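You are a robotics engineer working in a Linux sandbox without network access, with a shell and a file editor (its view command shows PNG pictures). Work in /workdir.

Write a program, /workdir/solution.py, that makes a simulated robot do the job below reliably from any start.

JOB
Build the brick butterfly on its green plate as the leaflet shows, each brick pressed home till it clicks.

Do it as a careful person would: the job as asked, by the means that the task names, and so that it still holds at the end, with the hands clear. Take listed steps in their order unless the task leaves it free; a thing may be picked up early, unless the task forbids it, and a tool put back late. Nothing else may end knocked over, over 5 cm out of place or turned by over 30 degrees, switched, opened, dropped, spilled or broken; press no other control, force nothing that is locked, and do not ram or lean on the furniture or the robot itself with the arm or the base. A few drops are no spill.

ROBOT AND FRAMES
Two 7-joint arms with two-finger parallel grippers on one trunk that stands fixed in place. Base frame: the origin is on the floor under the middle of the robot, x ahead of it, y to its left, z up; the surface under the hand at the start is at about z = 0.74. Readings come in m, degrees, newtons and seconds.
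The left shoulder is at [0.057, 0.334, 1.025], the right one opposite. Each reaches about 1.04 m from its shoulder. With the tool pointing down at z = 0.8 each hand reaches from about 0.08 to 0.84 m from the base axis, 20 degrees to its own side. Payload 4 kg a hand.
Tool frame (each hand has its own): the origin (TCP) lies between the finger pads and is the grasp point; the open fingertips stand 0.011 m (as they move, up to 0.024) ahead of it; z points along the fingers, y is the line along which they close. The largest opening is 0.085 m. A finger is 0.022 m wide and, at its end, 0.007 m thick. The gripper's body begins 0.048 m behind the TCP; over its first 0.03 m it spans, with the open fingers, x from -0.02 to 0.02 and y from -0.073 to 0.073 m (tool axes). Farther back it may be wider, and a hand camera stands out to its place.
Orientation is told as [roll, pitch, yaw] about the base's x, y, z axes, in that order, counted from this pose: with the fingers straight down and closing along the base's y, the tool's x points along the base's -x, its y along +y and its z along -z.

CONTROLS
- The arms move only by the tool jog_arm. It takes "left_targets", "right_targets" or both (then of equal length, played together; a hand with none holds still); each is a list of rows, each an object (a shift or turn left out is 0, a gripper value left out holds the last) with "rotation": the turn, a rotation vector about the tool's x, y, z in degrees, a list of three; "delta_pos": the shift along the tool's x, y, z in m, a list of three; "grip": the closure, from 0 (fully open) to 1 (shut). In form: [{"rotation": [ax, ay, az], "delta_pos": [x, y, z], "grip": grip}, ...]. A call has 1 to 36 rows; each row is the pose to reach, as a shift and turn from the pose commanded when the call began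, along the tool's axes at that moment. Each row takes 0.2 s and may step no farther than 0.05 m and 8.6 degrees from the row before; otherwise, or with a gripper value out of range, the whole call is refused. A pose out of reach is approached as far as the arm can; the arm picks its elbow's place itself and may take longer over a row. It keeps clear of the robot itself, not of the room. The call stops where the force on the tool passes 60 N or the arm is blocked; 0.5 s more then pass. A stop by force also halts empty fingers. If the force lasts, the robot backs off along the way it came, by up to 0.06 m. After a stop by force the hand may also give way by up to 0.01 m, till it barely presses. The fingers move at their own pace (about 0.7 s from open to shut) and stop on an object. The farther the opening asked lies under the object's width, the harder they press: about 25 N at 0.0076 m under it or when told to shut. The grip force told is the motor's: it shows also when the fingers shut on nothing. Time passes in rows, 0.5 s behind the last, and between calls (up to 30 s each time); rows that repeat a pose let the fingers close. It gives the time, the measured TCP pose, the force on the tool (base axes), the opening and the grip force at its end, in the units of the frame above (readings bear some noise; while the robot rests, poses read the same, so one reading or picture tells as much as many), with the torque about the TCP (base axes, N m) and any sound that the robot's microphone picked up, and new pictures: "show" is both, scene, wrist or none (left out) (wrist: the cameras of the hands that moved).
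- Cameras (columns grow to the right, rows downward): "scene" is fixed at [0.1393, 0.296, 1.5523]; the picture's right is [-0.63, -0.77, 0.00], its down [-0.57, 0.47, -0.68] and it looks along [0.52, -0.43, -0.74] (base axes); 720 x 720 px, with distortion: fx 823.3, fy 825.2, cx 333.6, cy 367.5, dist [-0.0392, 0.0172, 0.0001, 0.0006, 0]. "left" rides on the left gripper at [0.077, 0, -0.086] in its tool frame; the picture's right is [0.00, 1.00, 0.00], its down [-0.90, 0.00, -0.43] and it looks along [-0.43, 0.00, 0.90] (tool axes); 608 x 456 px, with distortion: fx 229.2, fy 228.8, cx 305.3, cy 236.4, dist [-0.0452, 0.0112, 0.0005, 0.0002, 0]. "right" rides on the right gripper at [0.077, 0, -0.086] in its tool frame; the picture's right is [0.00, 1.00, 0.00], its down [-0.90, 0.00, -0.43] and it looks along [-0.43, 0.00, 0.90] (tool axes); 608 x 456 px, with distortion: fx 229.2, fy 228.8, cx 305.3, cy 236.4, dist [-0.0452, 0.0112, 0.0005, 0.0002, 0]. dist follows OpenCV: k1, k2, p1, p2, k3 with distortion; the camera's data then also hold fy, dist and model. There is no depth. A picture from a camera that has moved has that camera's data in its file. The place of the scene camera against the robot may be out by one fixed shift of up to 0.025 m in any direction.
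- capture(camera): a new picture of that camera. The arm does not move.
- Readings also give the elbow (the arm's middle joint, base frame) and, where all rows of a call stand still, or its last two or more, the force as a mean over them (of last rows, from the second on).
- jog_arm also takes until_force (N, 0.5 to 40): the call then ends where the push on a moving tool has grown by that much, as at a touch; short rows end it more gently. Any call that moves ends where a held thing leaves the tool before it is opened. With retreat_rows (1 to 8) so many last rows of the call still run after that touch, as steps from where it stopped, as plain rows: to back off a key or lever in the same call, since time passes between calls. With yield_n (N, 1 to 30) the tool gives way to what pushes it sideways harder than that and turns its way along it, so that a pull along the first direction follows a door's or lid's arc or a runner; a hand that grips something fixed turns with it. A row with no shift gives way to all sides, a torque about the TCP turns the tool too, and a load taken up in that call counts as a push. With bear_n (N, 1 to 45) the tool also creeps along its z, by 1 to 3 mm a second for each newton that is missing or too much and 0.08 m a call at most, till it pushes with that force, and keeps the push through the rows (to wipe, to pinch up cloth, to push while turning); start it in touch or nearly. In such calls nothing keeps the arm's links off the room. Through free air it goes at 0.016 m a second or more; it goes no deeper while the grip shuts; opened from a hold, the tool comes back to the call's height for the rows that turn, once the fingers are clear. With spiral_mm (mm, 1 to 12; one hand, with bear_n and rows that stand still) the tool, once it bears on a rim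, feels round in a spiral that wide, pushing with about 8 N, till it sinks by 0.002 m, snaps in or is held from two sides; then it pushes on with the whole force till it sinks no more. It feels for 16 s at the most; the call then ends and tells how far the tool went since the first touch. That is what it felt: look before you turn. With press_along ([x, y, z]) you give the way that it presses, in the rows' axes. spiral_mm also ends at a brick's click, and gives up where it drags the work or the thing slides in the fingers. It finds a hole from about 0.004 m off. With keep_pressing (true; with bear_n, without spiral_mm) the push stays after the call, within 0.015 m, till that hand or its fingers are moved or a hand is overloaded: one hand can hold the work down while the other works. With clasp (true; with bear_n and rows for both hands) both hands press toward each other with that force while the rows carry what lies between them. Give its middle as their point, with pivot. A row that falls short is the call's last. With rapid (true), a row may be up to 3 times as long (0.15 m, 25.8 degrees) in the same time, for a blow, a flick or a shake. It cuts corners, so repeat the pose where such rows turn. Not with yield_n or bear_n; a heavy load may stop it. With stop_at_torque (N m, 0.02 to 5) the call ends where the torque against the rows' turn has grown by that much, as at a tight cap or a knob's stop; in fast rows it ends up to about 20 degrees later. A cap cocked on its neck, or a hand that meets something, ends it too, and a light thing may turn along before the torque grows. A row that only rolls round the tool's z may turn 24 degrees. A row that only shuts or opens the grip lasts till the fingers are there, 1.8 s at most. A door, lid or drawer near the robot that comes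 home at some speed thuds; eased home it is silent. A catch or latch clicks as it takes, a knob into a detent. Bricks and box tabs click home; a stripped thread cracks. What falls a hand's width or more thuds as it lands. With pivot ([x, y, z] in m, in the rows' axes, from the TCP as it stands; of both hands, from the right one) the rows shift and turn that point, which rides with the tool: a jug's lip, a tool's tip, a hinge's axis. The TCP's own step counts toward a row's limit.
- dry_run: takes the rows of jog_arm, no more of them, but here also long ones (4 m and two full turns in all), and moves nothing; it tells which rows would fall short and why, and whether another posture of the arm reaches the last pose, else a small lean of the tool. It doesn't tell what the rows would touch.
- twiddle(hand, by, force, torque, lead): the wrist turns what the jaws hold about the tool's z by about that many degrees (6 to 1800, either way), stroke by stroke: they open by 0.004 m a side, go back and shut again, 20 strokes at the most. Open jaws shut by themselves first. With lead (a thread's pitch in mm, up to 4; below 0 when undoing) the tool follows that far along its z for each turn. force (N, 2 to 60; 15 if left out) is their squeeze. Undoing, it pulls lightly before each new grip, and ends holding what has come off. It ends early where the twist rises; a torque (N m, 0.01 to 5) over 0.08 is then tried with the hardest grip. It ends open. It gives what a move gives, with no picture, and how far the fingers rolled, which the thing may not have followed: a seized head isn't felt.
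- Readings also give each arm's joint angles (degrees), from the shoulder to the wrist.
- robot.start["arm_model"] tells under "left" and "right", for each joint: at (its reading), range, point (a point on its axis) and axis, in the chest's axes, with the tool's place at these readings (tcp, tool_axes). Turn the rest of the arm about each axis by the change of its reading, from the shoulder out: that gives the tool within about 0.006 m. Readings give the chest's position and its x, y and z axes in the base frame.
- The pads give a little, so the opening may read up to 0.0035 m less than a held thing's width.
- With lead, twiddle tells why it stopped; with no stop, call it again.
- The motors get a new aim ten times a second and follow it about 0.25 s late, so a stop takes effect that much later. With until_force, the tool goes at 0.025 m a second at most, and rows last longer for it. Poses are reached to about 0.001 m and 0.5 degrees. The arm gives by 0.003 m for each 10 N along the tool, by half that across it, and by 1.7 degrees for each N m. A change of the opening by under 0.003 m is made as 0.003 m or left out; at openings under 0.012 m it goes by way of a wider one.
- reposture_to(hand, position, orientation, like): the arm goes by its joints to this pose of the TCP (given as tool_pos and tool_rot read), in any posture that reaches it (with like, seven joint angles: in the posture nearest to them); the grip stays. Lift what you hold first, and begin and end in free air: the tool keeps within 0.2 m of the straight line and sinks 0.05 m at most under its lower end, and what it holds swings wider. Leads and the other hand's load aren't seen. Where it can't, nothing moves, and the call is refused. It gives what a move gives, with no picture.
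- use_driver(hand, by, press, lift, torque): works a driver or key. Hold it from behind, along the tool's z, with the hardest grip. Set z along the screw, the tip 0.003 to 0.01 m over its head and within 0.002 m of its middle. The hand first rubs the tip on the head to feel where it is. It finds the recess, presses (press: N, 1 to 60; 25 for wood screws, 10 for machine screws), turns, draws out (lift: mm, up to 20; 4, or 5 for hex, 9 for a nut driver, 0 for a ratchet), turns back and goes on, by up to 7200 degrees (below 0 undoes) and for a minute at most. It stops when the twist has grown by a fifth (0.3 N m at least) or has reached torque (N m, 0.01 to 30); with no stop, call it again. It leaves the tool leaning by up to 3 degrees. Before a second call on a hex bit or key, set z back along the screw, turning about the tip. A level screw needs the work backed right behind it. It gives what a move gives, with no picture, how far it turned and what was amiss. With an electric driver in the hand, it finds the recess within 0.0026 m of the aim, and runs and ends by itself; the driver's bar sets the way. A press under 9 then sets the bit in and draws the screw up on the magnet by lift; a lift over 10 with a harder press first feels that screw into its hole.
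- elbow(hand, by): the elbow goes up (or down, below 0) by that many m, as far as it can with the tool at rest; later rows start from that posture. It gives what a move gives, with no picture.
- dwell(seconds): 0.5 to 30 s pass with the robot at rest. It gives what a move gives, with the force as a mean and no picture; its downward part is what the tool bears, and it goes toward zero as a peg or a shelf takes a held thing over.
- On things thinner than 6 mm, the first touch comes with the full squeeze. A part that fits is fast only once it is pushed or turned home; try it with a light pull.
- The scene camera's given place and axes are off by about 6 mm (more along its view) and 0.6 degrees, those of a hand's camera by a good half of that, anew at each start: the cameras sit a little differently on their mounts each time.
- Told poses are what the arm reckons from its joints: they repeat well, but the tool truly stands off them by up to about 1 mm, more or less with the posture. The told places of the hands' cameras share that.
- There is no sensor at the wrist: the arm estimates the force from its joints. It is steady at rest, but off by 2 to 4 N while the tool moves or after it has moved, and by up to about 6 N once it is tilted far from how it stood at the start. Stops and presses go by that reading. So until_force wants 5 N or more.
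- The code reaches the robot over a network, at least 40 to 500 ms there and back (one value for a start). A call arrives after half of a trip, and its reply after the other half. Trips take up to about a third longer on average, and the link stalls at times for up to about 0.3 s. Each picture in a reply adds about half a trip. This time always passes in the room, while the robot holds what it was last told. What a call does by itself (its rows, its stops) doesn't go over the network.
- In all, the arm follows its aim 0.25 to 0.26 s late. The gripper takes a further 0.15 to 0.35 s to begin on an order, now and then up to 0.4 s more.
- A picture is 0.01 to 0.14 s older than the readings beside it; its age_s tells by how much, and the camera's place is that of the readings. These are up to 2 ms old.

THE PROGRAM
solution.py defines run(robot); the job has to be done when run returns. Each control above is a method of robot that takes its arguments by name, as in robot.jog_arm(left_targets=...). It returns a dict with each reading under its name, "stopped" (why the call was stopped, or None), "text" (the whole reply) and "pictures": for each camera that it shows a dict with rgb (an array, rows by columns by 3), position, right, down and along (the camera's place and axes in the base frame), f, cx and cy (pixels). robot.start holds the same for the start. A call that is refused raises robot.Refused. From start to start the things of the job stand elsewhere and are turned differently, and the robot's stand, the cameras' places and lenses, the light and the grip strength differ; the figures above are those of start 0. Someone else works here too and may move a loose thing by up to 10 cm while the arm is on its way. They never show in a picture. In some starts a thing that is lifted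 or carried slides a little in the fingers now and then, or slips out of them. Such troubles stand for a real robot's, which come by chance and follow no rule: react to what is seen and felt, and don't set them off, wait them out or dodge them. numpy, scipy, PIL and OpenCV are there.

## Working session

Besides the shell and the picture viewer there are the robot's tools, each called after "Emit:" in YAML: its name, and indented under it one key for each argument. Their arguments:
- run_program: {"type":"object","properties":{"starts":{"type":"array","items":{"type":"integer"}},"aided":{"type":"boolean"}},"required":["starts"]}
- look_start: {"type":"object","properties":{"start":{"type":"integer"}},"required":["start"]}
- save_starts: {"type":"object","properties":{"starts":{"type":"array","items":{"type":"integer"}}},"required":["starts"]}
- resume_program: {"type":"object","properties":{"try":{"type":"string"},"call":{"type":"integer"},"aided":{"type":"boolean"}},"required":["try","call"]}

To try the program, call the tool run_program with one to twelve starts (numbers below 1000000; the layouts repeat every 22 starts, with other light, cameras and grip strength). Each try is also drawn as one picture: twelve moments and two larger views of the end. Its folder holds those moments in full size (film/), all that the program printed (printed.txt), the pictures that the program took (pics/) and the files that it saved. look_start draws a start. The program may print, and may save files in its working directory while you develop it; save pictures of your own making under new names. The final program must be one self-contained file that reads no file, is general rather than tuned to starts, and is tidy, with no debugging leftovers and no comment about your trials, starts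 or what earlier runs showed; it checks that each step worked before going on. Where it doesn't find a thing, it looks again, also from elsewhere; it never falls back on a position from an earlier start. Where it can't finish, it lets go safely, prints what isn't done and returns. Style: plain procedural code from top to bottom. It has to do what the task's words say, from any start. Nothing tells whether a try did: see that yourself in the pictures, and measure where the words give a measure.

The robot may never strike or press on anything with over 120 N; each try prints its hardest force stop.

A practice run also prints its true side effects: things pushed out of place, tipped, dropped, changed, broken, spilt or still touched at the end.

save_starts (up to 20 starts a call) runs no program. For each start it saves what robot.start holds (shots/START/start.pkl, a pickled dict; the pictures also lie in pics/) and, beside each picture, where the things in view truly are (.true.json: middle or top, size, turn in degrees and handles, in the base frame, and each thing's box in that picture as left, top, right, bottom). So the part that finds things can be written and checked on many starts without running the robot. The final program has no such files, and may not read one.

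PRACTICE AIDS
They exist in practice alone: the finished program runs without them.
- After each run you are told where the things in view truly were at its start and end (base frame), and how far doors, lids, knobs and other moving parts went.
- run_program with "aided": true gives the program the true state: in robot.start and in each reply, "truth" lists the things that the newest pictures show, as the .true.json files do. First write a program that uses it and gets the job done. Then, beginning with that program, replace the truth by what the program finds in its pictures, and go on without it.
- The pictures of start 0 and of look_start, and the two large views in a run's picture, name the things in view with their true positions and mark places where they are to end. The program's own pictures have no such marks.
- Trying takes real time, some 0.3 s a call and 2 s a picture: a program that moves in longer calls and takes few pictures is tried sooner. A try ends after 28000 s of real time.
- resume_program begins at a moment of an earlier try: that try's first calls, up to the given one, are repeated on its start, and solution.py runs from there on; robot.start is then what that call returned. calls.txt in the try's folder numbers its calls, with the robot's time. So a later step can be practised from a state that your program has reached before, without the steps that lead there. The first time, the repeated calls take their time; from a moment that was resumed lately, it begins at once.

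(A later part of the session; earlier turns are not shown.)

Emit:
look_start:
  start: 7

```text
time: 0.0
left_tool_pos: [0.4848, 0.245, 1.0109]
left_tool_rot: [0.0, 0.0, 0.0]
left_ft_force: [0.0, 0.0, 0.0]
left_ft_torque: [0.0, 0.0, 0.0]
left_width: 0.0852
left_finger_force: 0.0
left_joint angles: [-9.2, 21.5, -28.8, 89.4, 10.7, 71.8, 158.7]
left_elbow: [0.209, 0.36, 1.417]
right_tool_pos: [0.5156, -0.1721, 0.9984]
right_tool_rot: [0.0, -0.1, -0.1]
right_ft_force: [0.0, 0.0, 0.0]
right_ft_torque: [0.0, 0.0, 0.0]
right_width: 0.0852
right_finger_force: 0.1
right_joint angles: [-8.2, 32.9, -46.1, 80.9, 23.8, 76.1, 141.0]
right_elbow: [0.281, -0.3689, 1.381]
chest position: [0.0, -0.0002, 1.0248]
chest axes: [[1.0, -0.0004, 0.0], [0.0004, 1.0, 0.0], [0.0, 0.0, 1.0]]
pictures: runs/003_start7/pics/000_scene.png, runs/003_start7/pics/000_right.png, runs/003_start7/pics/000_left.png
```

View /workdir/runs/003_start7/pics/000_scene.png

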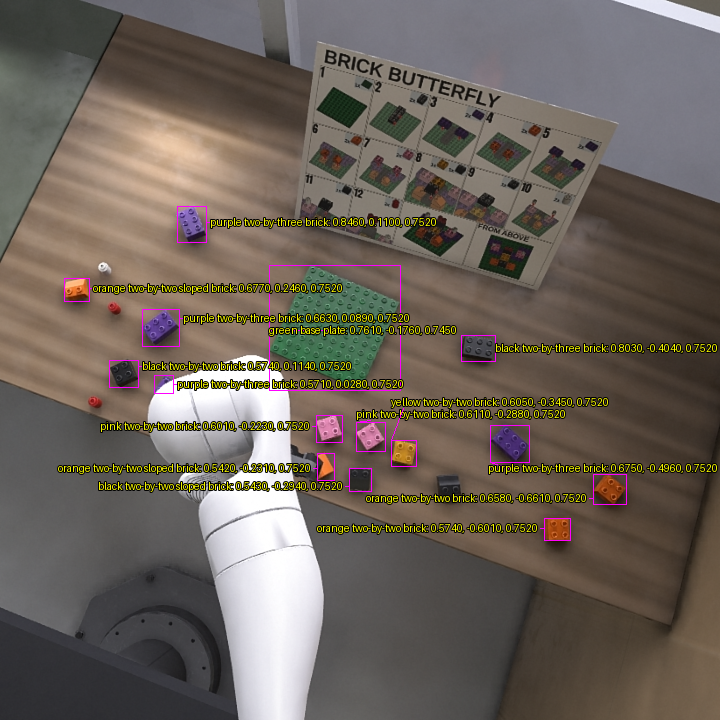

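```bash
cd /workdir; python3 -c "
import cv2, numpy as np
ims=[cv2.imread(f'shots/{i}/pics/000_right.png') for i in range(0,12)]
cv2.imwrite(f'v/r0.png',np.vstack([np.hstack(ims[k*3:k*3+3]) for k in range(4)]))
import pickle
for i in range(24):
    s=pickle.load(open(f'shots/{i}/start.pkl','rb'))
    p=s['pictures']['right'];q=s['pictures']['scene']
    print(i,p['f'],p['fy'],p['cx'],p['cy'],p['dist'],np.round(p['position']-np.array(s['right_tool_pos']),4),p['along'],'|',q['position'],q['f'])
"
```

```text
0 229.2 228.8 305.3 236.4 [-0.0452  0.0112  0.0005  0.0002  0.    ] [-0.0768  0.0003  0.0867] [ 0.4307 -0.0015 -0.9025] | [0.1393 0.296  1.5523] 823.3
1 229.2 228.8 305.3 236.4 [-0.0452  0.0112  0.0005  0.0002  0.    ] [-0.0764 -0.0001  0.087 ] [ 4.274e-01 -6.000e-04 -9.040e-01] | [-0.1307  0.7668  1.1626] 985.0
2 229.2 228.8 305.3 236.4 [-0.0452  0.0112  0.0005  0.0002  0.    ] [-0.0769 -0.0003  0.0869] [ 4.316e-01 -3.000e-04 -9.020e-01] | [0.2385 0.7883 1.6835] 985.0
3 229.2 228.8 305.3 236.4 [-0.0452  0.0112  0.0005  0.0002  0.    ] [-0.0764  0.      0.0866] [ 4.317e-01  5.000e-04 -9.020e-01] | [0.0294 0.1451 1.4276] 642.8
4 229.2 228.8 305.3 236.4 [-0.0452  0.0112  0.0005  0.0002  0.    ] [-0.0768 -0.0001  0.0867] [ 0.4312  0.0012 -0.9022] | [-0.0398  0.3323  1.1908] 729.0
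5 229.2 228.8 305.3 236.4 [-0.0452  0.0112  0.0005  0.0002  0.    ] [-0.0769  0.0004  0.0866] [ 0.4304 -0.     -0.9026] | [0.581  0.6001 1.4611] 733.6
6 229.2 228.8 305.3 236.4 [-0.0452  0.0112  0.0005  0.0002  0.    ] [-0.077   0.0002  0.0865] [ 4.323e-01 -8.000e-04 -9.017e-01] | [ 0.3241 -0.5569  2.1189] 873.3
7 229.2 228.8 305.3 236.4 [-0.0452  0.0112  0.0005  0.0002  0.    ] [-0.0768 -0.0003  0.0868] [ 0.4316 -0.     -0.9021] | [ 0.4703 -0.2688  1.8302] 692.8
8 229.2 228.8 305.3 236.4 [-0.0452  0.0112  0.0005  0.0002  0.    ] [-0.0768  0.0002  0.0863] [ 4.299e-01  1.000e-04 -9.029e-01] | [ 0.5038 -0.3183  1.8251] 796.9
9 229.2 228.8 305.3 236.4 [-0.0452  0.0112  0.0005  0.0002  0.    ] [-0.0767  0.0001  0.0868] [ 0.4307  0.0014 -0.9025] | [0.2058 0.8548 1.5674] 985.0
10 229.2 228.8 305.3 236.4 [-0.0452  0.0112  0.0005  0.0002  0.    ] [-0.0765 -0.0001  0.0873] [ 0.4286  0.0011 -0.9035] | [0.1696 0.8198 1.6475] 985.0
11 229.2 228.8 305.3 236.4 [-0.0452  0.0112  0.0005  0.0002  0.    ] [-0.0771  0.      0.0866] [ 4.316e-01 -4.000e-04 -9.021e-01] | [ 0.2569 -0.3745  2.1372] 824.4
12 229.2 228.8 305.3 236.4 [-0.0452  0.0112  0.0005  0.0002  0.    ] [-0.077   0.0001  0.0866] [ 0.4337 -0.0021 -0.901 ] | [0.0819 0.2307 1.3736] 718.8
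13 229.2 228.8 305.3 236.4 [-0.0452  0.0112  0.0005  0.0002  0.    ] [-0.0762 -0.0001  0.0866] [ 4.321e-01  6.000e-04 -9.018e-01] | [ 0.2122 -0.6249  1.631 ] 651.3
14 229.2 228.8 305.3 236.4 [-0.0452  0.0112  0.0005  0.0002  0.    ] [-0.0781 -0.0001  0.086 ] [ 4.324e-01  7.000e-04 -9.017e-01] | [ 0.2625 -0.1091  2.1642] 889.8
15 229.2 228.8 305.3 236.4 [-0.0452  0.0112  0.0005  0.0002  0.    ] [-0.0772 -0.0002  0.0866] [ 4.297e-01  3.000e-04 -9.030e-01] | [0.0943 0.5848 1.1029] 703.9
16 229.2 228.8 305.3 236.4 [-0.0452  0.0112  0.0005  0.0002  0.    ] [-0.0773  0.0002  0.0867] [ 0.4309 -0.0011 -0.9024] | [0.3026 0.1831 1.6572] 791.7
17 229.2 228.8 305.3 236.4 [-0.0452  0.0112  0.0005  0.0002  0.    ] [-0.0767  0.0001  0.0871] [ 0.4315  0.0014 -0.9021] | [0.0593 0.3496 1.5071] 742.6
18 229.2 228.8 305.3 236.4 [-0.0452  0.0112  0.0005  0.0002  0.    ] [-0.0771  0.0001  0.0867] [ 4.334e-01 -9.000e-04 -9.012e-01] | [0.064  0.5246 1.0801] 856.2
19 229.2 228.8 305.3 236.4 [-0.0452  0.0112  0.0005  0.0002  0.    ] [-0.0766  0.0002  0.0871] [ 4.299e-01 -9.000e-04 -9.028e-01] | [0.4682 0.2616 1.8201] 695.2
20 229.2 228.8 305.3 236.4 [-0.0452  0.0112  0.0005  0.0002  0.    ] [-0.0767  0.      0.0866] [ 4.316e-01 -2.000e-04 -9.020e-01] | [0.0429 0.2851 1.4761] 707.9
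21 229.2 228.8 305.3 236.4 [-0.0452  0.0112  0.0005  0.0002  0.    ] [-0.0768  0.0006  0.0868] [ 4.303e-01 -6.000e-04 -9.027e-01] | [ 0.4278 -0.1049  1.8682] 644.6
22 229.2 228.8 305.3 236.4 [-0.0452  0.0112  0.0005  0.0002  0.    ] [-0.0766  0.0001  0.0866] [ 4.323e-01  9.000e-04 -9.017e-01] | [ 0.4629 -0.2236  1.8364] 660.2
23 229.2 228.8 305.3 236.4 [-0.0452  0.0112  0.0005  0.0002  0.    ] [-0.0771 -0.0001  0.0867] [ 4.304e-01 -8.000e-04 -9.027e-01] | [ 0.4728 -0.3953  1.761 ] 726.3
```

View /workdir/v/r0.png

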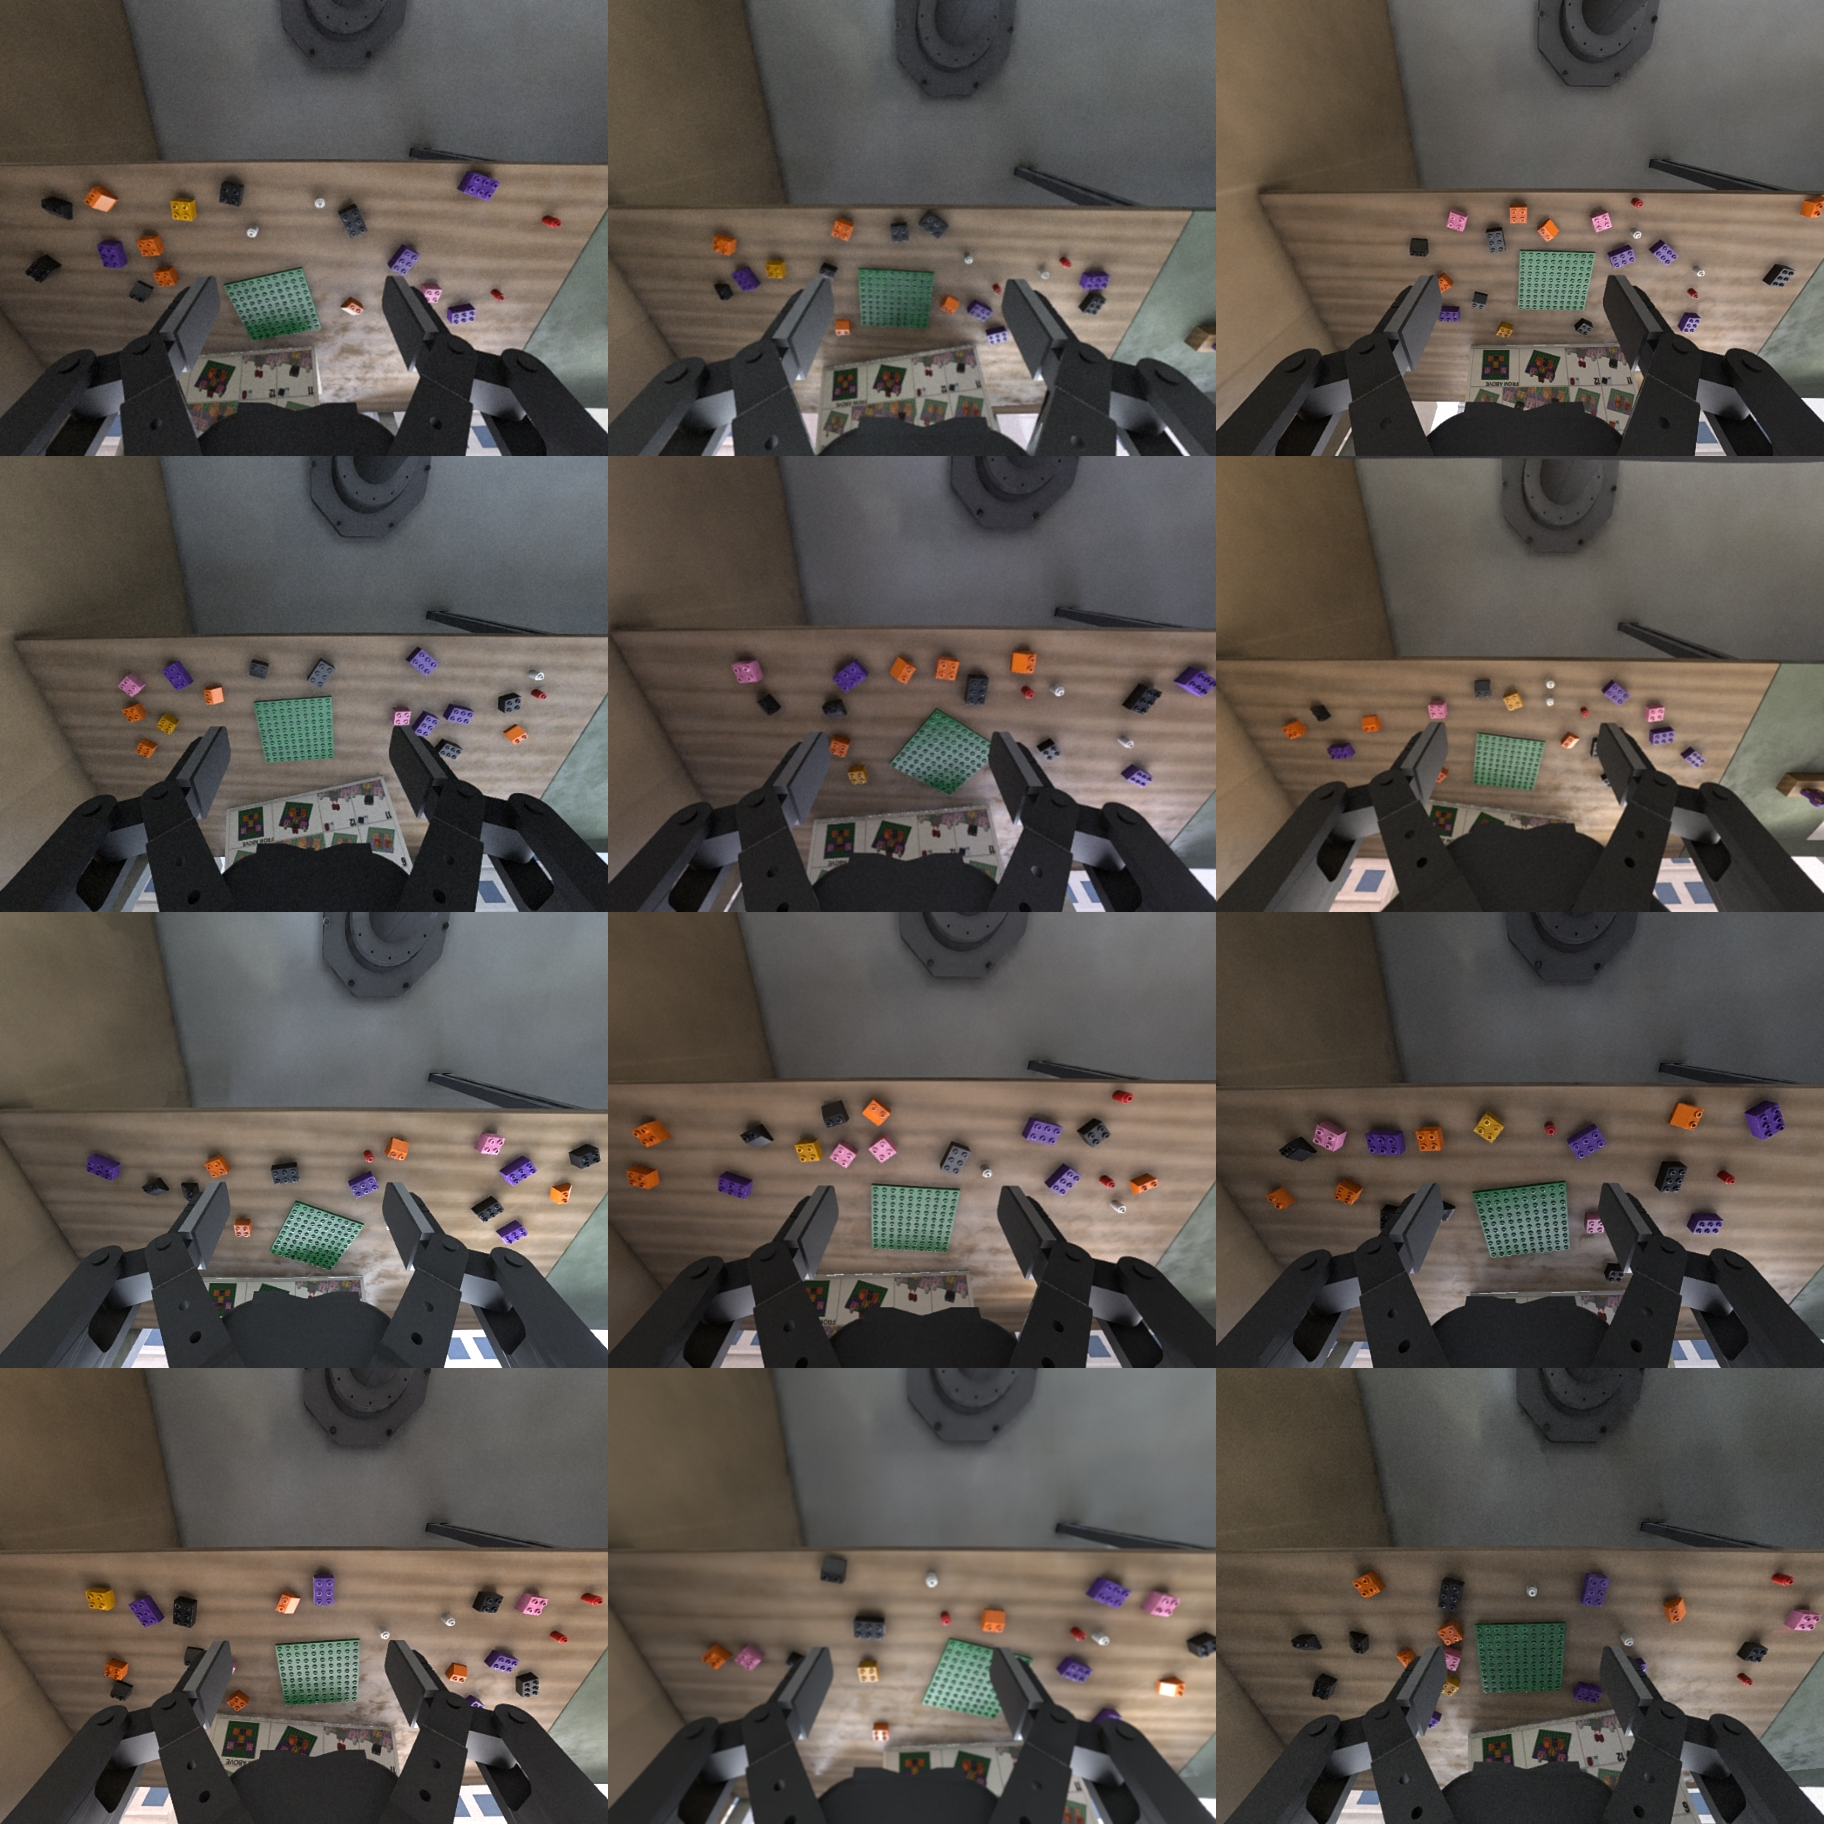

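```bash
cd /workdir; mkdir -p dev; cat > dev/geo.py <<'E'
import numpy as np, cv2, pickle, json
def K_of(p): return np.array([[p['f'],0,p['cx']],[0,p['fy'],p['cy']],[0,0,1.]])
def R_of(p): return np.array([p['right'],p['down'],p['along']],float).T
def rays(p,uv):
    n=cv2.undistortPoints(np.array(uv,float).reshape(-1,1,2),K_of(p),np.array(p['dist'],float)).reshape(-1,2)
    return np.c_[n,np.ones(len(n))]@R_of(p).T
def onplane(p,uv,z):
    d=rays(p,uv); o=np.array(p['position']); return o+d*((z-o[2])/d[:,2])[:,None]
def proj(p,P):
    c=(np.array(P,float).reshape(-1,3)-np.array(p['position']))@R_of(p)
    return cv2.projectPoints(c,np.zeros(3),np.zeros(3),K_of(p),np.array(p['dist'],float))[0].reshape(-1,2)
def start(i): return pickle.load(open(f'/workdir/shots/{i}/start.pkl','rb'))
E
cd dev; python3 -c "
from geo import *
from scipy.optimize import least_squares
s=start(3);p=s['pictures']['scene']
k=720/660
uv=np.array([[236,998-660],[396,917-660],[355,777-660],[168,827-660]])*k
B=onplane(p,uv[:2],0.74);print(B,np.linalg.norm(B[0]-B[1]))
e=(B[1]-B[0]);e/=np.linalg.norm(e);n=np.cross([0,0,1],e)
def f(x):
    up=n*np.sin(x[0])+np.array([0,0,1])*np.cos(x[0])
    return (proj(p,[B[1]+up*x[1],B[0]+up*x[1]])-uv[2:]).ravel()
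r=least_squares(f,[0.3,0.25]);print(np.degrees(r.x[0]),r.x[1],r.fun,n)
"
```

```text
[[ 0.83824362 -0.07639637  0.74      ]
 [ 0.9590036  -0.48691334  0.74      ]] 0.4279102171446535
29.969819437509802 0.3137468843952032 [-2.81790381 -3.96389157  3.05426681  2.88298208] [ 0.95935304  0.28220869 -0.        ]
```

```bash
cd /workdir; cat > dev/mv.py <<'E'
import numpy as np, cv2, pickle
from scipy.spatial.transform import Rotation as Rot
R0=np.diag([-1.,1,-1])
def pose(r,h): return np.array(r[h+'_tool_pos'],float), Rot.from_euler('xyz',r[h+'_tool_rot'],degrees=True).as_matrix()@R0
def down(yaw): return Rot.from_euler('z',yaw,degrees=True).as_matrix()@R0
CMD={}
def goto(robot,h,p,R,grip=None,step=0.04,rstep=8,hold=1,**kw):
    p0,Ra=CMD[h]
    rv=Rot.from_matrix(Ra.T@R).as_rotvec(degrees=True); d=Ra.T@(np.array(p)-p0)
    n=max(1,int(np.ceil(max(np.linalg.norm(d)/step,np.linalg.norm(rv)/rstep))))
    rows=[{'rotation':list(rv*k/n),'delta_pos':list(d*k/n)} for k in list(range(1,n+1))+[n]*hold]
    if grip is not None:
        for r in rows: r['grip']=grip
    r=robot.jog_arm(**{h+'_targets':rows},**kw)
    CMD[h]=(np.array(p,float),R)
    if r['stopped']: CMD[h]=pose(r,h)
    return r
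E
cat dev/mv.py > solution.py; cat >> solution.py <<'E'
def run(robot):
    print([m for m in dir(robot) if not m.startswith('_')])
    for h in('left','right'): CMD[h]=pose(robot.start,h)
    A=np.array([0.8382,-0.0764,0.74]);B=np.array([0.959,-0.4869,0.74])
    e=(B-A)/np.linalg.norm(B-A);n=np.cross([0,0,1],e)
    up=n*0.5+np.array([0,0,0.866]); inw=n*0.866-np.array([0,0,0.5])
    def view(u,v,d,ang):
        T=A+e*u+up*v
        along=inw*np.cos(np.radians(ang))-up*np.sin(np.radians(ang))
        right=-e
        dn=np.cross(along,right)
        C=np.array([right,dn,along]).T
        Ct=np.array([[0,1,0],[-0.9026,0,-0.4306],[-0.4306,0,0.9026]]).T
        R=C@Ct.T
        p=T-along*d-R@np.array([0.077,0,-0.086])
        r=goto(robot,'right',p,R,hold=2,show='wrist',grip=0)
        print(u,v,p.round(3),r['text'])
    view(0.21,0.15,0.3,15)
    for v in (0.22,0.13,0.05):
        for u in ((0.06,0.16,0.27,0.37) if v!=0.13 else (0.37,0.27,0.16,0.06)):
            view(u,v,0.16,25)
E
```

```text
(no output)
```

Emit:
run_program:
  starts: [3]
  aided: true

```text
start 3: the program ran to its end; ended at 22 s after 13 calls; force stops 0; side effects: none; picture: runs/004_start3/film.png
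truly, at the start (base frame, m): green base plate middle [0.703, -0.27, 0.745], turned -86.0 degrees; black two-by-three brick middle [0.751, 0.077, 0.752], turned -114.0 degrees; black two-by-three brick middle [0.565, -0.22, 0.752], turned 148.0 degrees; purple two-by-three brick middle [0.682, 0.006, 0.752], turned 156.0 degrees; purple two-by-three brick middle [0.658, 0.073, 0.752], turned -103.0 degrees; orange two-by-two brick middle [0.743, -0.613, 0.752], turned 53.0 degrees; orange two-by-two brick middle [0.649, -0.61, 0.752], turned 105.0 degrees; purple two-by-three brick middle [0.568, -0.496, 0.752], turned -155.0 degrees; purple two-by-three brick middle [0.542, -0.03, 0.752], turned -126.0 degrees; orange two-by-two sloped brick middle [0.61, -0.432, 0.752], turned 89.0 degrees; orange two-by-two sloped brick middle [0.712, 0.221, 0.752], turned -134.0 degrees; pink two-by-two brick middle [0.586, -0.594, 0.752], turned -50.0 degrees; pink two-by-two brick middle [0.661, -0.05, 0.752], turned 92.0 degrees; black two-by-two sloped brick middle [0.558, -0.338, 0.752], turned -17.0 degrees; yellow two-by-two brick middle [0.678, -0.545, 0.752], turned 51.0 degrees; black two-by-two brick middle [0.632, 0.175, 0.752], turned -162.0 degrees
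truly, at the end (base frame, m): green base plate middle [0.703, -0.27, 0.745], turned -86.0 degrees; black two-by-three brick middle [0.751, 0.077, 0.752], turned -114.0 degrees; black two-by-three brick middle [0.565, -0.22, 0.752], turned 148.0 degrees; purple two-by-three brick middle [0.682, 0.006, 0.752], turned 156.0 degrees; purple two-by-three brick middle [0.658, 0.073, 0.752], turned -103.0 degrees; orange two-by-two brick middle [0.743, -0.613, 0.752], turned 53.0 degrees; orange two-by-two brick middle [0.649, -0.61, 0.752], turned 105.0 degrees; purple two-by-three brick middle [0.568, -0.496, 0.752], turned -155.0 degrees; purple two-by-three brick middle [0.542, -0.03, 0.752], turned -126.0 degrees; orange two-by-two sloped brick middle [0.61, -0.432, 0.752], turned 89.0 degrees; orange two-by-two sloped brick middle [0.712, 0.221, 0.752], turned -134.0 degrees; pink two-by-two brick middle [0.586, -0.594, 0.752], turned -50.0 degrees; pink two-by-two brick middle [0.661, -0.05, 0.752], turned 92.0 degrees; black two-by-two sloped brick middle [0.558, -0.338, 0.752], turned -17.0 degrees; yellow two-by-two brick middle [0.678, -0.545, 0.752], turned 51.0 degrees; black two-by-two brick middle [0.632, 0.175, 0.752], turned -162.0 degrees
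ot: [0.0, 0.1, 0.0]
left_ft_force: [1.1, 0.7, -0.7]
left_mean force: [0.86, 0.73, -1.08]
left_ft_torque: [-0.15, 0.06, -0.04]
left_width: 0.0852
left_finger_force: 0.2
left_joint angles: [-9.8, 24.0, -34.5, 85.3, 13.7, 75.0, 154.1]
left_elbow: [0.2241, 0.3651, 1.411]
right_tool_pos: [0.6826, -0.1066, 0.8759]
right_tool_rot: [0.3, -16.4, 12.7]
right_ft_force: [0.1, 1.2, 0.2]
right_mean force: [-0.05, 1.47, 0.21]
right_ft_torque: [-0.21, -0.04, -0.11]
right_width: 0.0852
right_finger_force: 0.0
right_joint angles: [-8.5, 80.9, -100.4, 71.7, 97.1, 92.1, 129.6]
right_elbow: [0.468, -0.4041, 1.0982]
right joints allow a turn about the tool's z of: [310.0, -40.0]
chest position: [0.0, 0.0002, 1.0247]
chest axes: [[1.0, 0.0, 0.0], [0.0, 1.0, 0.0], [0.0, 0.0, 1.0]]
0.27 0.05 [ 0.937 -0.329  0.842] time: 20.1
left_tool_pos: [0.4945, 0.2258, 1.0214]
left_tool_rot: [0.0, 0.1, -0.1]
left_ft_force: [0.5, 0.2, -1.0]
left_mean force: [0.48, 0.17, -1.0]
left_ft_torque: [-0.11, 0.0, -0.06]
left_width: 0.0852
left_finger_force: 0.1
left_joint angles: [-9.8, 24.0, -34.5, 85.3, 13.7, 75.1, 154.1]
left_elbow: [0.2241, 0.3651, 1.411]
right_tool_pos: [0.7066, -0.2142, 0.8754]
right_tool_rot: [0.3, -16.4, 12.7]
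right_ft_force: [-1.4, 3.1, 0.6]
right_mean force: [-0.74, 2.36, 0.21]
right_ft_torque: [-0.49, -0.15, -0.01]
right_width: 0.0852
right_finger_force: 0.1
right_joint angles: [-19.8, 81.9, -102.2, 73.1, 96.3, 91.4, 139.4]
right_elbow: [0.4471, -0.4829, 1.09]
right joints allow a turn about the tool's z of: [320.0, -30.0]
chest position: [0.0, 0.0002, 1.0247]
chest axes: [[1.0, 0.0, 0.0], [0.0, 1.0, 0.0], [0.0, 0.0, 1.0]]
0.37 0.05 [ 0.965 -0.425  0.842] time: 21.8
left_tool_pos: [0.4945, 0.2259, 1.0214]
left_tool_rot: [0.0, 0.1, -0.1]
left_ft_force: [0.3, -0.1, -0.7]
left_mean force: [0.22, -0.1, -0.69]
left_ft_torque: [-0.08, -0.03, -0.06]
left_width: 0.0852
left_finger_force: 0.0
left_joint angles: [-9.8, 24.0, -34.5, 85.3, 13.7, 75.1, 154.1]
left_elbow: [0.2241, 0.3651, 1.411]
right_tool_pos: [0.7288, -0.3111, 0.8747]
right_tool_rot: [0.3, -16.4, 12.7]
right_ft_force: [-1.0, 1.3, 0.8]
right_mean force: [-0.42, 1.45, 0.69]
right_ft_torque: [-0.18, -0.12, -0.14]
right_width: 0.0852
right_finger_force: 0.0
right_joint angles: [-27.9, 82.7, -103.3, 69.4, 95.6, 90.5, 151.1]
right_elbow: [0.4221, -0.5369, 1.0839]
right joints allow a turn about the tool's z of: [330.0, -20.0]
chest position: [0.0, 0.0002, 1.0247]
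chest axes: [[1.0, 0.0, 0.0], [0.0, 1.0, 0.0], [0.0, 0.0, 1.0]]
```

```bash
cd /workdir; ls runs/004_start3 runs/004_start3/pics; head -70 runs/004_start3/printed.txt; grep -E "^0\.[0-9]+ 0|right_tool|short|stopp" runs/004_start3/printed.txt; cat runs/004_start3/calls.txt
```

```text
runs/004_start3:
calls.txt
film
film.png
pics
printed.txt
solution.py

runs/004_start3/pics:
000_left.json
000_left.png
000_right.json
000_right.png
000_scene.json
000_scene.png
001_right.json
001_right.png
002_right.json
002_right.png
004_right.json
004_right.png
005_right.json
005_right.png
006_right.json
006_right.png
007_right.json
007_right.png
008_right.json
008_right.png
010_right.json
010_right.png
011_right.json
011_right.png
012_right.json
012_right.png
014_right.json
014_right.png
015_right.json
015_right.png
016_right.json
016_right.png
['Refused', 'start']
0.21 0.15 [ 0.863 -0.288  1.027] time: 4.2
left_tool_pos: [0.4945, 0.2257, 1.0213]
left_tool_rot: [0.0, 0.1, 0.0]
left_ft_force: [0.3, 0.1, 0.2]
left_ft_torque: [-0.06, -0.01, -0.06]
left_width: 0.0852
left_finger_force: 0.1
left_joint angles: [-9.8, 24.0, -34.5, 85.3, 13.7, 75.0, 154.1]
left_elbow: [0.2241, 0.3651, 1.411]
right_tool_pos: [0.79, -0.2789, 1.0351]
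right_tool_rot: [0.5, -15.8, 13.3]
right_ft_force: [-2.0, 2.2, 1.7]
right_ft_torque: [-0.31, -0.16, -0.12]
right_width: 0.0852
right_finger_force: 0.0
right_joint angles: [-7.2, 66.2, -95.1, 23.1, 85.5, 98.0, 175.5]
right_elbow: [0.438, -0.3899, 1.1998]
right hand out of reach, approached as far as the arm can: row 9 (row 9: joint 7 at its end (1 is at the shoulder); short by 0.036 m and 2.0 degrees)
right joints allow a turn about the tool's z of: [350.0, 0.0]
chest position: [0.0, 0.0002, 1.0247]
chest axes: [[1.0, 0.0, 0.0], [0.0, 1.0, 0.0], [0.0, 0.0, 1.0]]
0.06 0.22 [ 0.959 -0.103  0.989] time: 5.5
left_tool_pos: [0.4944, 0.2258, 1.0213]
left_tool_rot: [0.0, 0.1, 0.0]
left_ft_force: [0.2, 0.1, 0.5]
left_ft_torque: [-0.07, -0.02, -0.06]
left_width: 0.0852
left_finger_force: 0.0
left_joint angles: [-9.8, 24.0, -34.5, 85.3, 13.7, 75.0, 154.1]
left_elbow: [0.2241, 0.3651, 1.411]
right_tool_pos: [0.7921, -0.2731, 1.0334]
right_tool_rot: [0.6, -15.7, 12.8]
right_ft_force: [-0.6, 1.1, 0.3]
right_ft_torque: [-0.21, -0.04, -0.09]
right_width: 0.0852
right_finger_force: 0.0
right_joint angles: [-5.6, 68.0, -104.8, 21.8, 96.0, 100.1, 175.2]
right_elbow: [0.4451, -0.3811, 1.1879]
right hand out of reach, approached as far as the arm can: row 1 (row 1: joint 7 at its end (1 is at the shoulder); short by 0.028 m and 2.0 degrees)
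right joints allow a turn about the tool's z of: [350.0, 0.0]
chest position: [0.0, 0.0002, 1.0247]
chest axes: [[1.0, 0.0, 0.0], [0.0, 1.0, 0.0], [0.0, 0.0, 1.0]]
0.16 0.22 [ 0.987 -0.199  0.989] time: 6.4
left_tool_pos: [0.4944, 0.2258, 1.0213]
left_tool_rot: [0.0, 0.1, 0.0]
left_ft_force: [0.2, 0.1, 0.5]
left_ft_torque: [-0.06, -0.01, -0.05]
left_width: 0.0852
left_finger_force: 0.1
left_joint angles: [-9.8, 24.0, -34.5, 85.3, 13.7, 75.0, 154.1]
left_elbow: [0.2241, 0.3651, 1.411]
right_tool_pos: [0.7926, -0.2821, 1.0321]
right_tool_rot: [0.6, -15.7, 12.8]
right_ft_force: [0.0, 1.8, 0.6]
right_ft_torque: [-0.19, 0.07, -0.1]
right_width: 0.0852
right_finger_force: 0.1
right_joint angles: [-6.5, 68.1, -104.7, 22.2, 95.6, 100.0, 175.7]
right_elbow: [0.444, -0.387, 1.1881]
right hand out of reach, approached as far as the arm can: row 1 (row 1: joint 7 at its end (1 is at the shoulder); short by 0.024 m and 0.0 degrees)
right joints allow a turn about the tool's z of: [350.0, 0.0]
chest position: [0.0, 0.0002, 1.0247]
chest axes: [[1.0, 0.0, 0.0], [0.0, 1.0, 0.0], [0.0, 0.0, 1.0]]
0.27 0.22 [ 1.018 -0.305  0.989] time: 7.3
left_tool_pos: [0.4944, 0.2258, 1.0213]
left_tool_rot: [0.0, 0.1, 0.0]
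left_ft_force: [-0.5, 0.1, 2.6]
left_ft_torque: [-0.06, -0.11, -0.08]
left_width: 0.0852
0.21 0.15 [ 0.863 -0.288  1.027] time: 4.2
right_tool_pos: [0.79, -0.2789, 1.0351]
right_tool_rot: [0.5, -15.8, 13.3]
right hand out of reach, approached as far as the arm can: row 9 (row 9: joint 7 at its end (1 is at the shoulder); short by 0.036 m and 2.0 degrees)
0.06 0.22 [ 0.959 -0.103  0.989] time: 5.5
right_tool_pos: [0.7921, -0.2731, 1.0334]
right_tool_rot: [0.6, -15.7, 12.8]
right hand out of reach, approached as far as the arm can: row 1 (row 1: joint 7 at its end (1 is at the shoulder); short by 0.028 m and 2.0 degrees)
0.16 0.22 [ 0.987 -0.199  0.989] time: 6.4
right_tool_pos: [0.7926, -0.2821, 1.0321]
right_tool_rot: [0.6, -15.7, 12.8]
right hand out of reach, approached as far as the arm can: row 1 (row 1: joint 7 at its end (1 is at the shoulder); short by 0.024 m and 0.0 degrees)
0.27 0.22 [ 1.018 -0.305  0.989] time: 7.3
right_tool_pos: [0.7938, -0.2892, 1.0312]
right_tool_rot: [0.3, -16.1, 12.9]
right hand out of reach, approached as far as the arm can: row 1 (row 1: joint 7 at its end (1 is at the shoulder); short by 0.03 m and 0.0 degrees)
0.37 0.22 [ 1.047 -0.401  0.989] time: 8.2
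right_tool_pos: [0.7944, -0.2975, 1.0314]
right_tool_rot: [0.3, -16.1, 12.9]
right hand out of reach, approached as far as the arm can: row 1 (row 1: joint 7 at its end (1 is at the shoulder); short by 0.025 m and 0.0 degrees)
0.37 0.13 [ 1.003 -0.413  0.912] time: 9.9
right_tool_pos: [0.759, -0.3045, 0.948]
right_tool_rot: [0.5, -16.5, 12.7]
0.27 0.13 [ 0.975 -0.318  0.912] time: 11.6
right_tool_pos: [0.7377, -0.2069, 0.9488]
right_tool_rot: [0.2, -16.4, 12.7]
0.16 0.13 [ 0.944 -0.212  0.912] time: 13.3
right_tool_pos: [0.7138, -0.0998, 0.9499]
right_tool_rot: [0.2, -16.4, 12.7]
0.06 0.13 [ 0.916 -0.116  0.912] time: 15.0
right_tool_pos: [0.6914, -0.0023, 0.9506]
right_tool_rot: [0.2, -16.4, 12.7]
0.06 0.05 [ 0.878 -0.127  0.842] time: 16.7
right_tool_pos: [0.6605, -0.0093, 0.8771]
right_tool_rot: [0.2, -16.4, 12.7]
0.16 0.05 [ 0.906 -0.223  0.842] time: 18.4
right_tool_pos: [0.6826, -0.1066, 0.8759]
right_tool_rot: [0.3, -16.4, 12.7]
0.27 0.05 [ 0.937 -0.329  0.842] time: 20.1
right_tool_pos: [0.7066, -0.2142, 0.8754]
right_tool_rot: [0.3, -16.4, 12.7]
0.37 0.05 [ 0.965 -0.425  0.842] time: 21.8
right_tool_pos: [0.7288, -0.3111, 0.8747]
right_tool_rot: [0.3, -16.4, 12.7]
1 4.2 s jog_arm
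2 5.5 s jog_arm
3 6.4 s jog_arm
4 7.3 s jog_arm
5 8.2 s jog_arm
6 9.9 s jog_arm
7 11.6 s jog_arm
8 13.3 s jog_arm
9 15.0 s jog_arm
10 16.7 s jog_arm
11 18.4 s jog_arm
12 20.1 s jog_arm
13 21.8 s jog_arm
```

View /workdir/runs/004_start3/film.png

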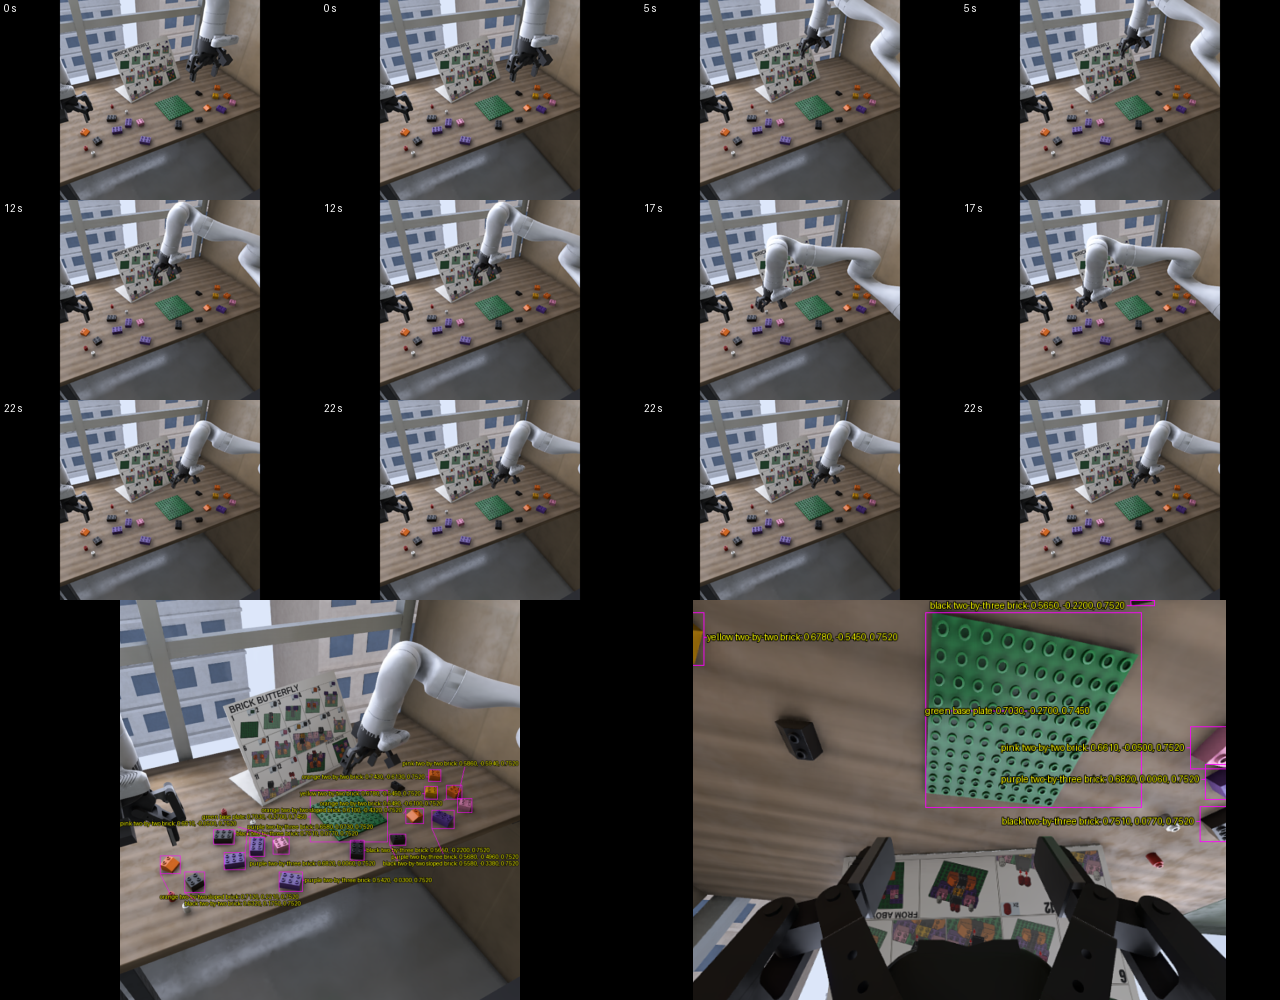

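```bash
cd /workdir; cat dev/mv.py > solution.py; cat >> solution.py <<'E'
def run(robot):
    for h in('left','right'): CMD[h]=pose(robot.start,h)
    A=np.array([0.8382,-0.0764,0.74]);B=np.array([0.959,-0.4869,0.74])
    e=(B-A)/np.linalg.norm(B-A);n=np.cross([0,0,1],e)
    up=n*0.5+np.array([0,0,0.866]); inw=n*0.866-np.array([0,0,0.5])
    def view(u,v,d,ang,rep=False):
        T=A+e*u+up*v
        along=inw*np.cos(np.radians(ang))-up*np.sin(np.radians(ang))
        right=e
        dn=np.cross(along,right)
        C=np.array([right,dn,along]).T
        Ct=np.array([[0,1,0],[-0.9026,0,-0.4306],[-0.4306,0,0.9026]]).T
        R=C@Ct.T
        p=T-along*d-R@np.array([0.077,0,-0.086])
        if rep:
            r=robot.reposture_to(hand='right',position=list(p),orientation=list(Rot.from_matrix(R@R0).as_euler('xyz',degrees=True)))
            print(r['text'])
            CMD['right']=pose(r,'right')
        r=goto(robot,'right',p,R,hold=3,show='wrist',grip=0)
        print(u,v,p.round(3),r['right_tool_pos'],r['stopped'],[l for l in r['text'].split('\n') if 'reach' in l])
        if np.linalg.norm(p-r['right_tool_pos'])>0.005: CMD['right']=pose(r,'right')
        k=len(P);P.append(r['pictures']['right'])
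    P=[]
    view(0.21,0.17,0.3,20,True)
    for v in (0.235,0.15,0.065):
        for u in ((0.045,0.125,0.21,0.29,0.375) if v!=0.15 else (0.375,0.29,0.21,0.125,0.045)):
            view(u,v,0.145,15 if v>0.1 else 22)
    pickle.dump(P,open('P.pkl','wb'))
E
```

```text
(no output)
```

Emit:
run_program:
  starts: [3]
  aided: true

```text
start 3: the program ran to its end; ended at 35 s after 17 calls; force stops 0; side effects: none; picture: runs/005_start3/film.png
truly, at the start (base frame, m): green base plate middle [0.703, -0.27, 0.745], turned -86.0 degrees; black two-by-three brick middle [0.751, 0.077, 0.752], turned -114.0 degrees; black two-by-three brick middle [0.565, -0.22, 0.752], turned 148.0 degrees; purple two-by-three brick middle [0.682, 0.006, 0.752], turned 156.0 degrees; purple two-by-three brick middle [0.658, 0.073, 0.752], turned -103.0 degrees; orange two-by-two brick middle [0.743, -0.613, 0.752], turned 53.0 degrees; orange two-by-two brick middle [0.649, -0.61, 0.752], turned 105.0 degrees; purple two-by-three brick middle [0.568, -0.496, 0.752], turned -155.0 degrees; purple two-by-three brick middle [0.542, -0.03, 0.752], turned -126.0 degrees; orange two-by-two sloped brick middle [0.61, -0.432, 0.752], turned 89.0 degrees; orange two-by-two sloped brick middle [0.712, 0.221, 0.752], turned -134.0 degrees; pink two-by-two brick middle [0.586, -0.594, 0.752], turned -50.0 degrees; pink two-by-two brick middle [0.661, -0.05, 0.752], turned 92.0 degrees; black two-by-two sloped brick middle [0.558, -0.338, 0.752], turned -17.0 degrees; yellow two-by-two brick middle [0.678, -0.545, 0.752], turned 51.0 degrees; black two-by-two brick middle [0.632, 0.175, 0.752], turned -162.0 degrees
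truly, at the end (base frame, m): green base plate middle [0.703, -0.27, 0.745], turned -86.0 degrees; black two-by-three brick middle [0.751, 0.077, 0.752], turned -114.0 degrees; black two-by-three brick middle [0.565, -0.22, 0.752], turned 148.0 degrees; purple two-by-three brick middle [0.682, 0.006, 0.752], turned 156.0 degrees; purple two-by-three brick middle [0.658, 0.073, 0.752], turned -103.0 degrees; orange two-by-two brick middle [0.743, -0.613, 0.752], turned 53.0 degrees; orange two-by-two brick middle [0.649, -0.61, 0.752], turned 105.0 degrees; purple two-by-three brick middle [0.568, -0.496, 0.752], turned -155.0 degrees; purple two-by-three brick middle [0.542, -0.03, 0.752], turned -126.0 degrees; orange two-by-two sloped brick middle [0.61, -0.432, 0.752], turned 89.0 degrees; orange two-by-two sloped brick middle [0.712, 0.221, 0.752], turned -134.0 degrees; pink two-by-two brick middle [0.586, -0.594, 0.752], turned -50.0 degrees; pink two-by-two brick middle [0.661, -0.05, 0.752], turned 92.0 degrees; black two-by-two sloped brick middle [0.558, -0.338, 0.752], turned -17.0 degrees; yellow two-by-two brick middle [0.678, -0.545, 0.752], turned 51.0 degrees; black two-by-two brick middle [0.632, 0.175, 0.752], turned -162.0 degrees
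time: 5.8
left_tool_pos: [0.4945, 0.2257, 1.0213]
left_tool_rot: [0.0, 0.1, 0.0]
left_ft_force: [2.2, 1.3, 0.2]
left_ft_torque: [-0.18, 0.29, 0.02]
left_width: 0.0852
left_finger_force: 0.1
left_joint angles: [-9.8, 24.0, -34.5, 85.3, 13.7, 75.0, 154.1]
left_elbow: [0.2241, 0.3651, 1.411]
right_tool_pos: [0.8387, -0.295, 1.0115]
right_tool_rot: [-0.2, 65.5, -163.8]
right_ft_force: [0.8, 6.2, 0.4]
right_ft_torque: [-0.54, 0.01, -0.93]
right_width: 0.0852
right_finger_force: 0.0
right_joint angles: [-30.4, 49.2, -44.8, 89.4, -10.8, -11.1, 45.3]
right_elbow: [0.329, -0.4959, 1.3028]
chest position: [0.0, 0.0002, 1.0247]
chest axes: [[1.0, 0.0, 0.0], [0.0, 1.0, 0.0], [0.0, 0.0, 1.0]]
0.21 0.17 [ 0.838 -0.295  1.011] [0.8386, -0.2951, 1.0115] None []
0.045 0.235 [ 0.918 -0.1    0.945] [0.9182, -0.1, 0.9441] None []
0.125 0.235 [ 0.941 -0.176  0.945] [0.9407, -0.177, 0.9444] None []
0.21 0.235 [ 0.965 -0.258  0.945] [0.9647, -0.2587, 0.9447] None []
0.29 0.235 [ 0.988 -0.335  0.945] [0.987, -0.3355, 0.9443] None []
0.375 0.235 [ 1.012 -0.416  0.945] [1.0115, -0.4167, 0.9447] None []
0.375 0.15 [ 0.971 -0.428  0.871] [0.9706, -0.4292, 0.8715] None []
0.29 0.15 [ 0.947 -0.347  0.871] [0.9462, -0.3473, 0.8715] None []
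0.21 0.15 [ 0.924 -0.27   0.871] [0.924, -0.2702, 0.8706] None []
0.125 0.15 [ 0.9   -0.188  0.871] [0.8998, -0.1889, 0.8708] None []
0.045 0.15 [ 0.878 -0.112  0.871] [0.8771, -0.1125, 0.8708] None []
0.045 0.065 [ 0.837 -0.124  0.803] [0.8371, -0.1243, 0.803] None []
0.125 0.065 [ 0.86  -0.2    0.803] [0.8596, -0.2014, 0.8031] None []
0.21 0.065 [ 0.884 -0.282  0.803] [0.8832, -0.2829, 0.8028] None []
0.29 0.065 [ 0.906 -0.359  0.803] [0.9059, -0.3594, 0.8032] None []
0.375 0.065 [ 0.93  -0.44   0.803] [0.9302, -0.4406, 0.8031] None []
```

```bash
cd /workdir/dev; cat > leaf.py <<'E'
from geo import *
P=pickle.load(open('../runs/005_start3/P.pkl','rb'))
A=np.array([0.8382,-0.0764,0.74]);B=np.array([0.959,-0.4869,0.74])
e=(B-A)/np.linalg.norm(B-A);n=np.cross([0,0,1],e)
up=n*0.5+np.array([0,0,0.866])
uvs=[(u,v) for v in (0.235,0.15,0.065) for u in ((0.045,0.125,0.21,0.29,0.375) if v!=0.15 else (0.375,0.29,0.21,0.125,0.045))]
out={}
for p,(u,v) in zip(P[1:],uvs):
    g=np.linspace(-0.055,0.055,660)
    U,V=np.meshgrid(u+g,v-g-0.003)
    X=A+U[...,None]*e+V[...,None]*up
    m=proj(p,X).reshape(660,660,2).astype(np.float32)
    im=cv2.remap(p['rgb'],m[...,0],m[...,1],cv2.INTER_LANCZOS4)
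    im=(np.clip(im/255.*1.3,0,1)**0.7*255).astype(np.uint8)
    out[(v,u)]=im[...,::-1]
ks=sorted(out,key=lambda k:(-k[0],k[1]))
ims=[out[k] for k in ks]
cv2.imwrite('../v/L0.png',np.vstack([np.hstack(ims[0:3]),np.hstack(ims[3:6])]))
cv2.imwrite('../v/L1.png',np.vstack([np.hstack(ims[6:9]),np.hstack(ims[9:12])]))
cv2.imwrite('../v/L2.png',np.hstack(ims[12:15]))
E
python3 leaf.py
```

```text
(no output)
```

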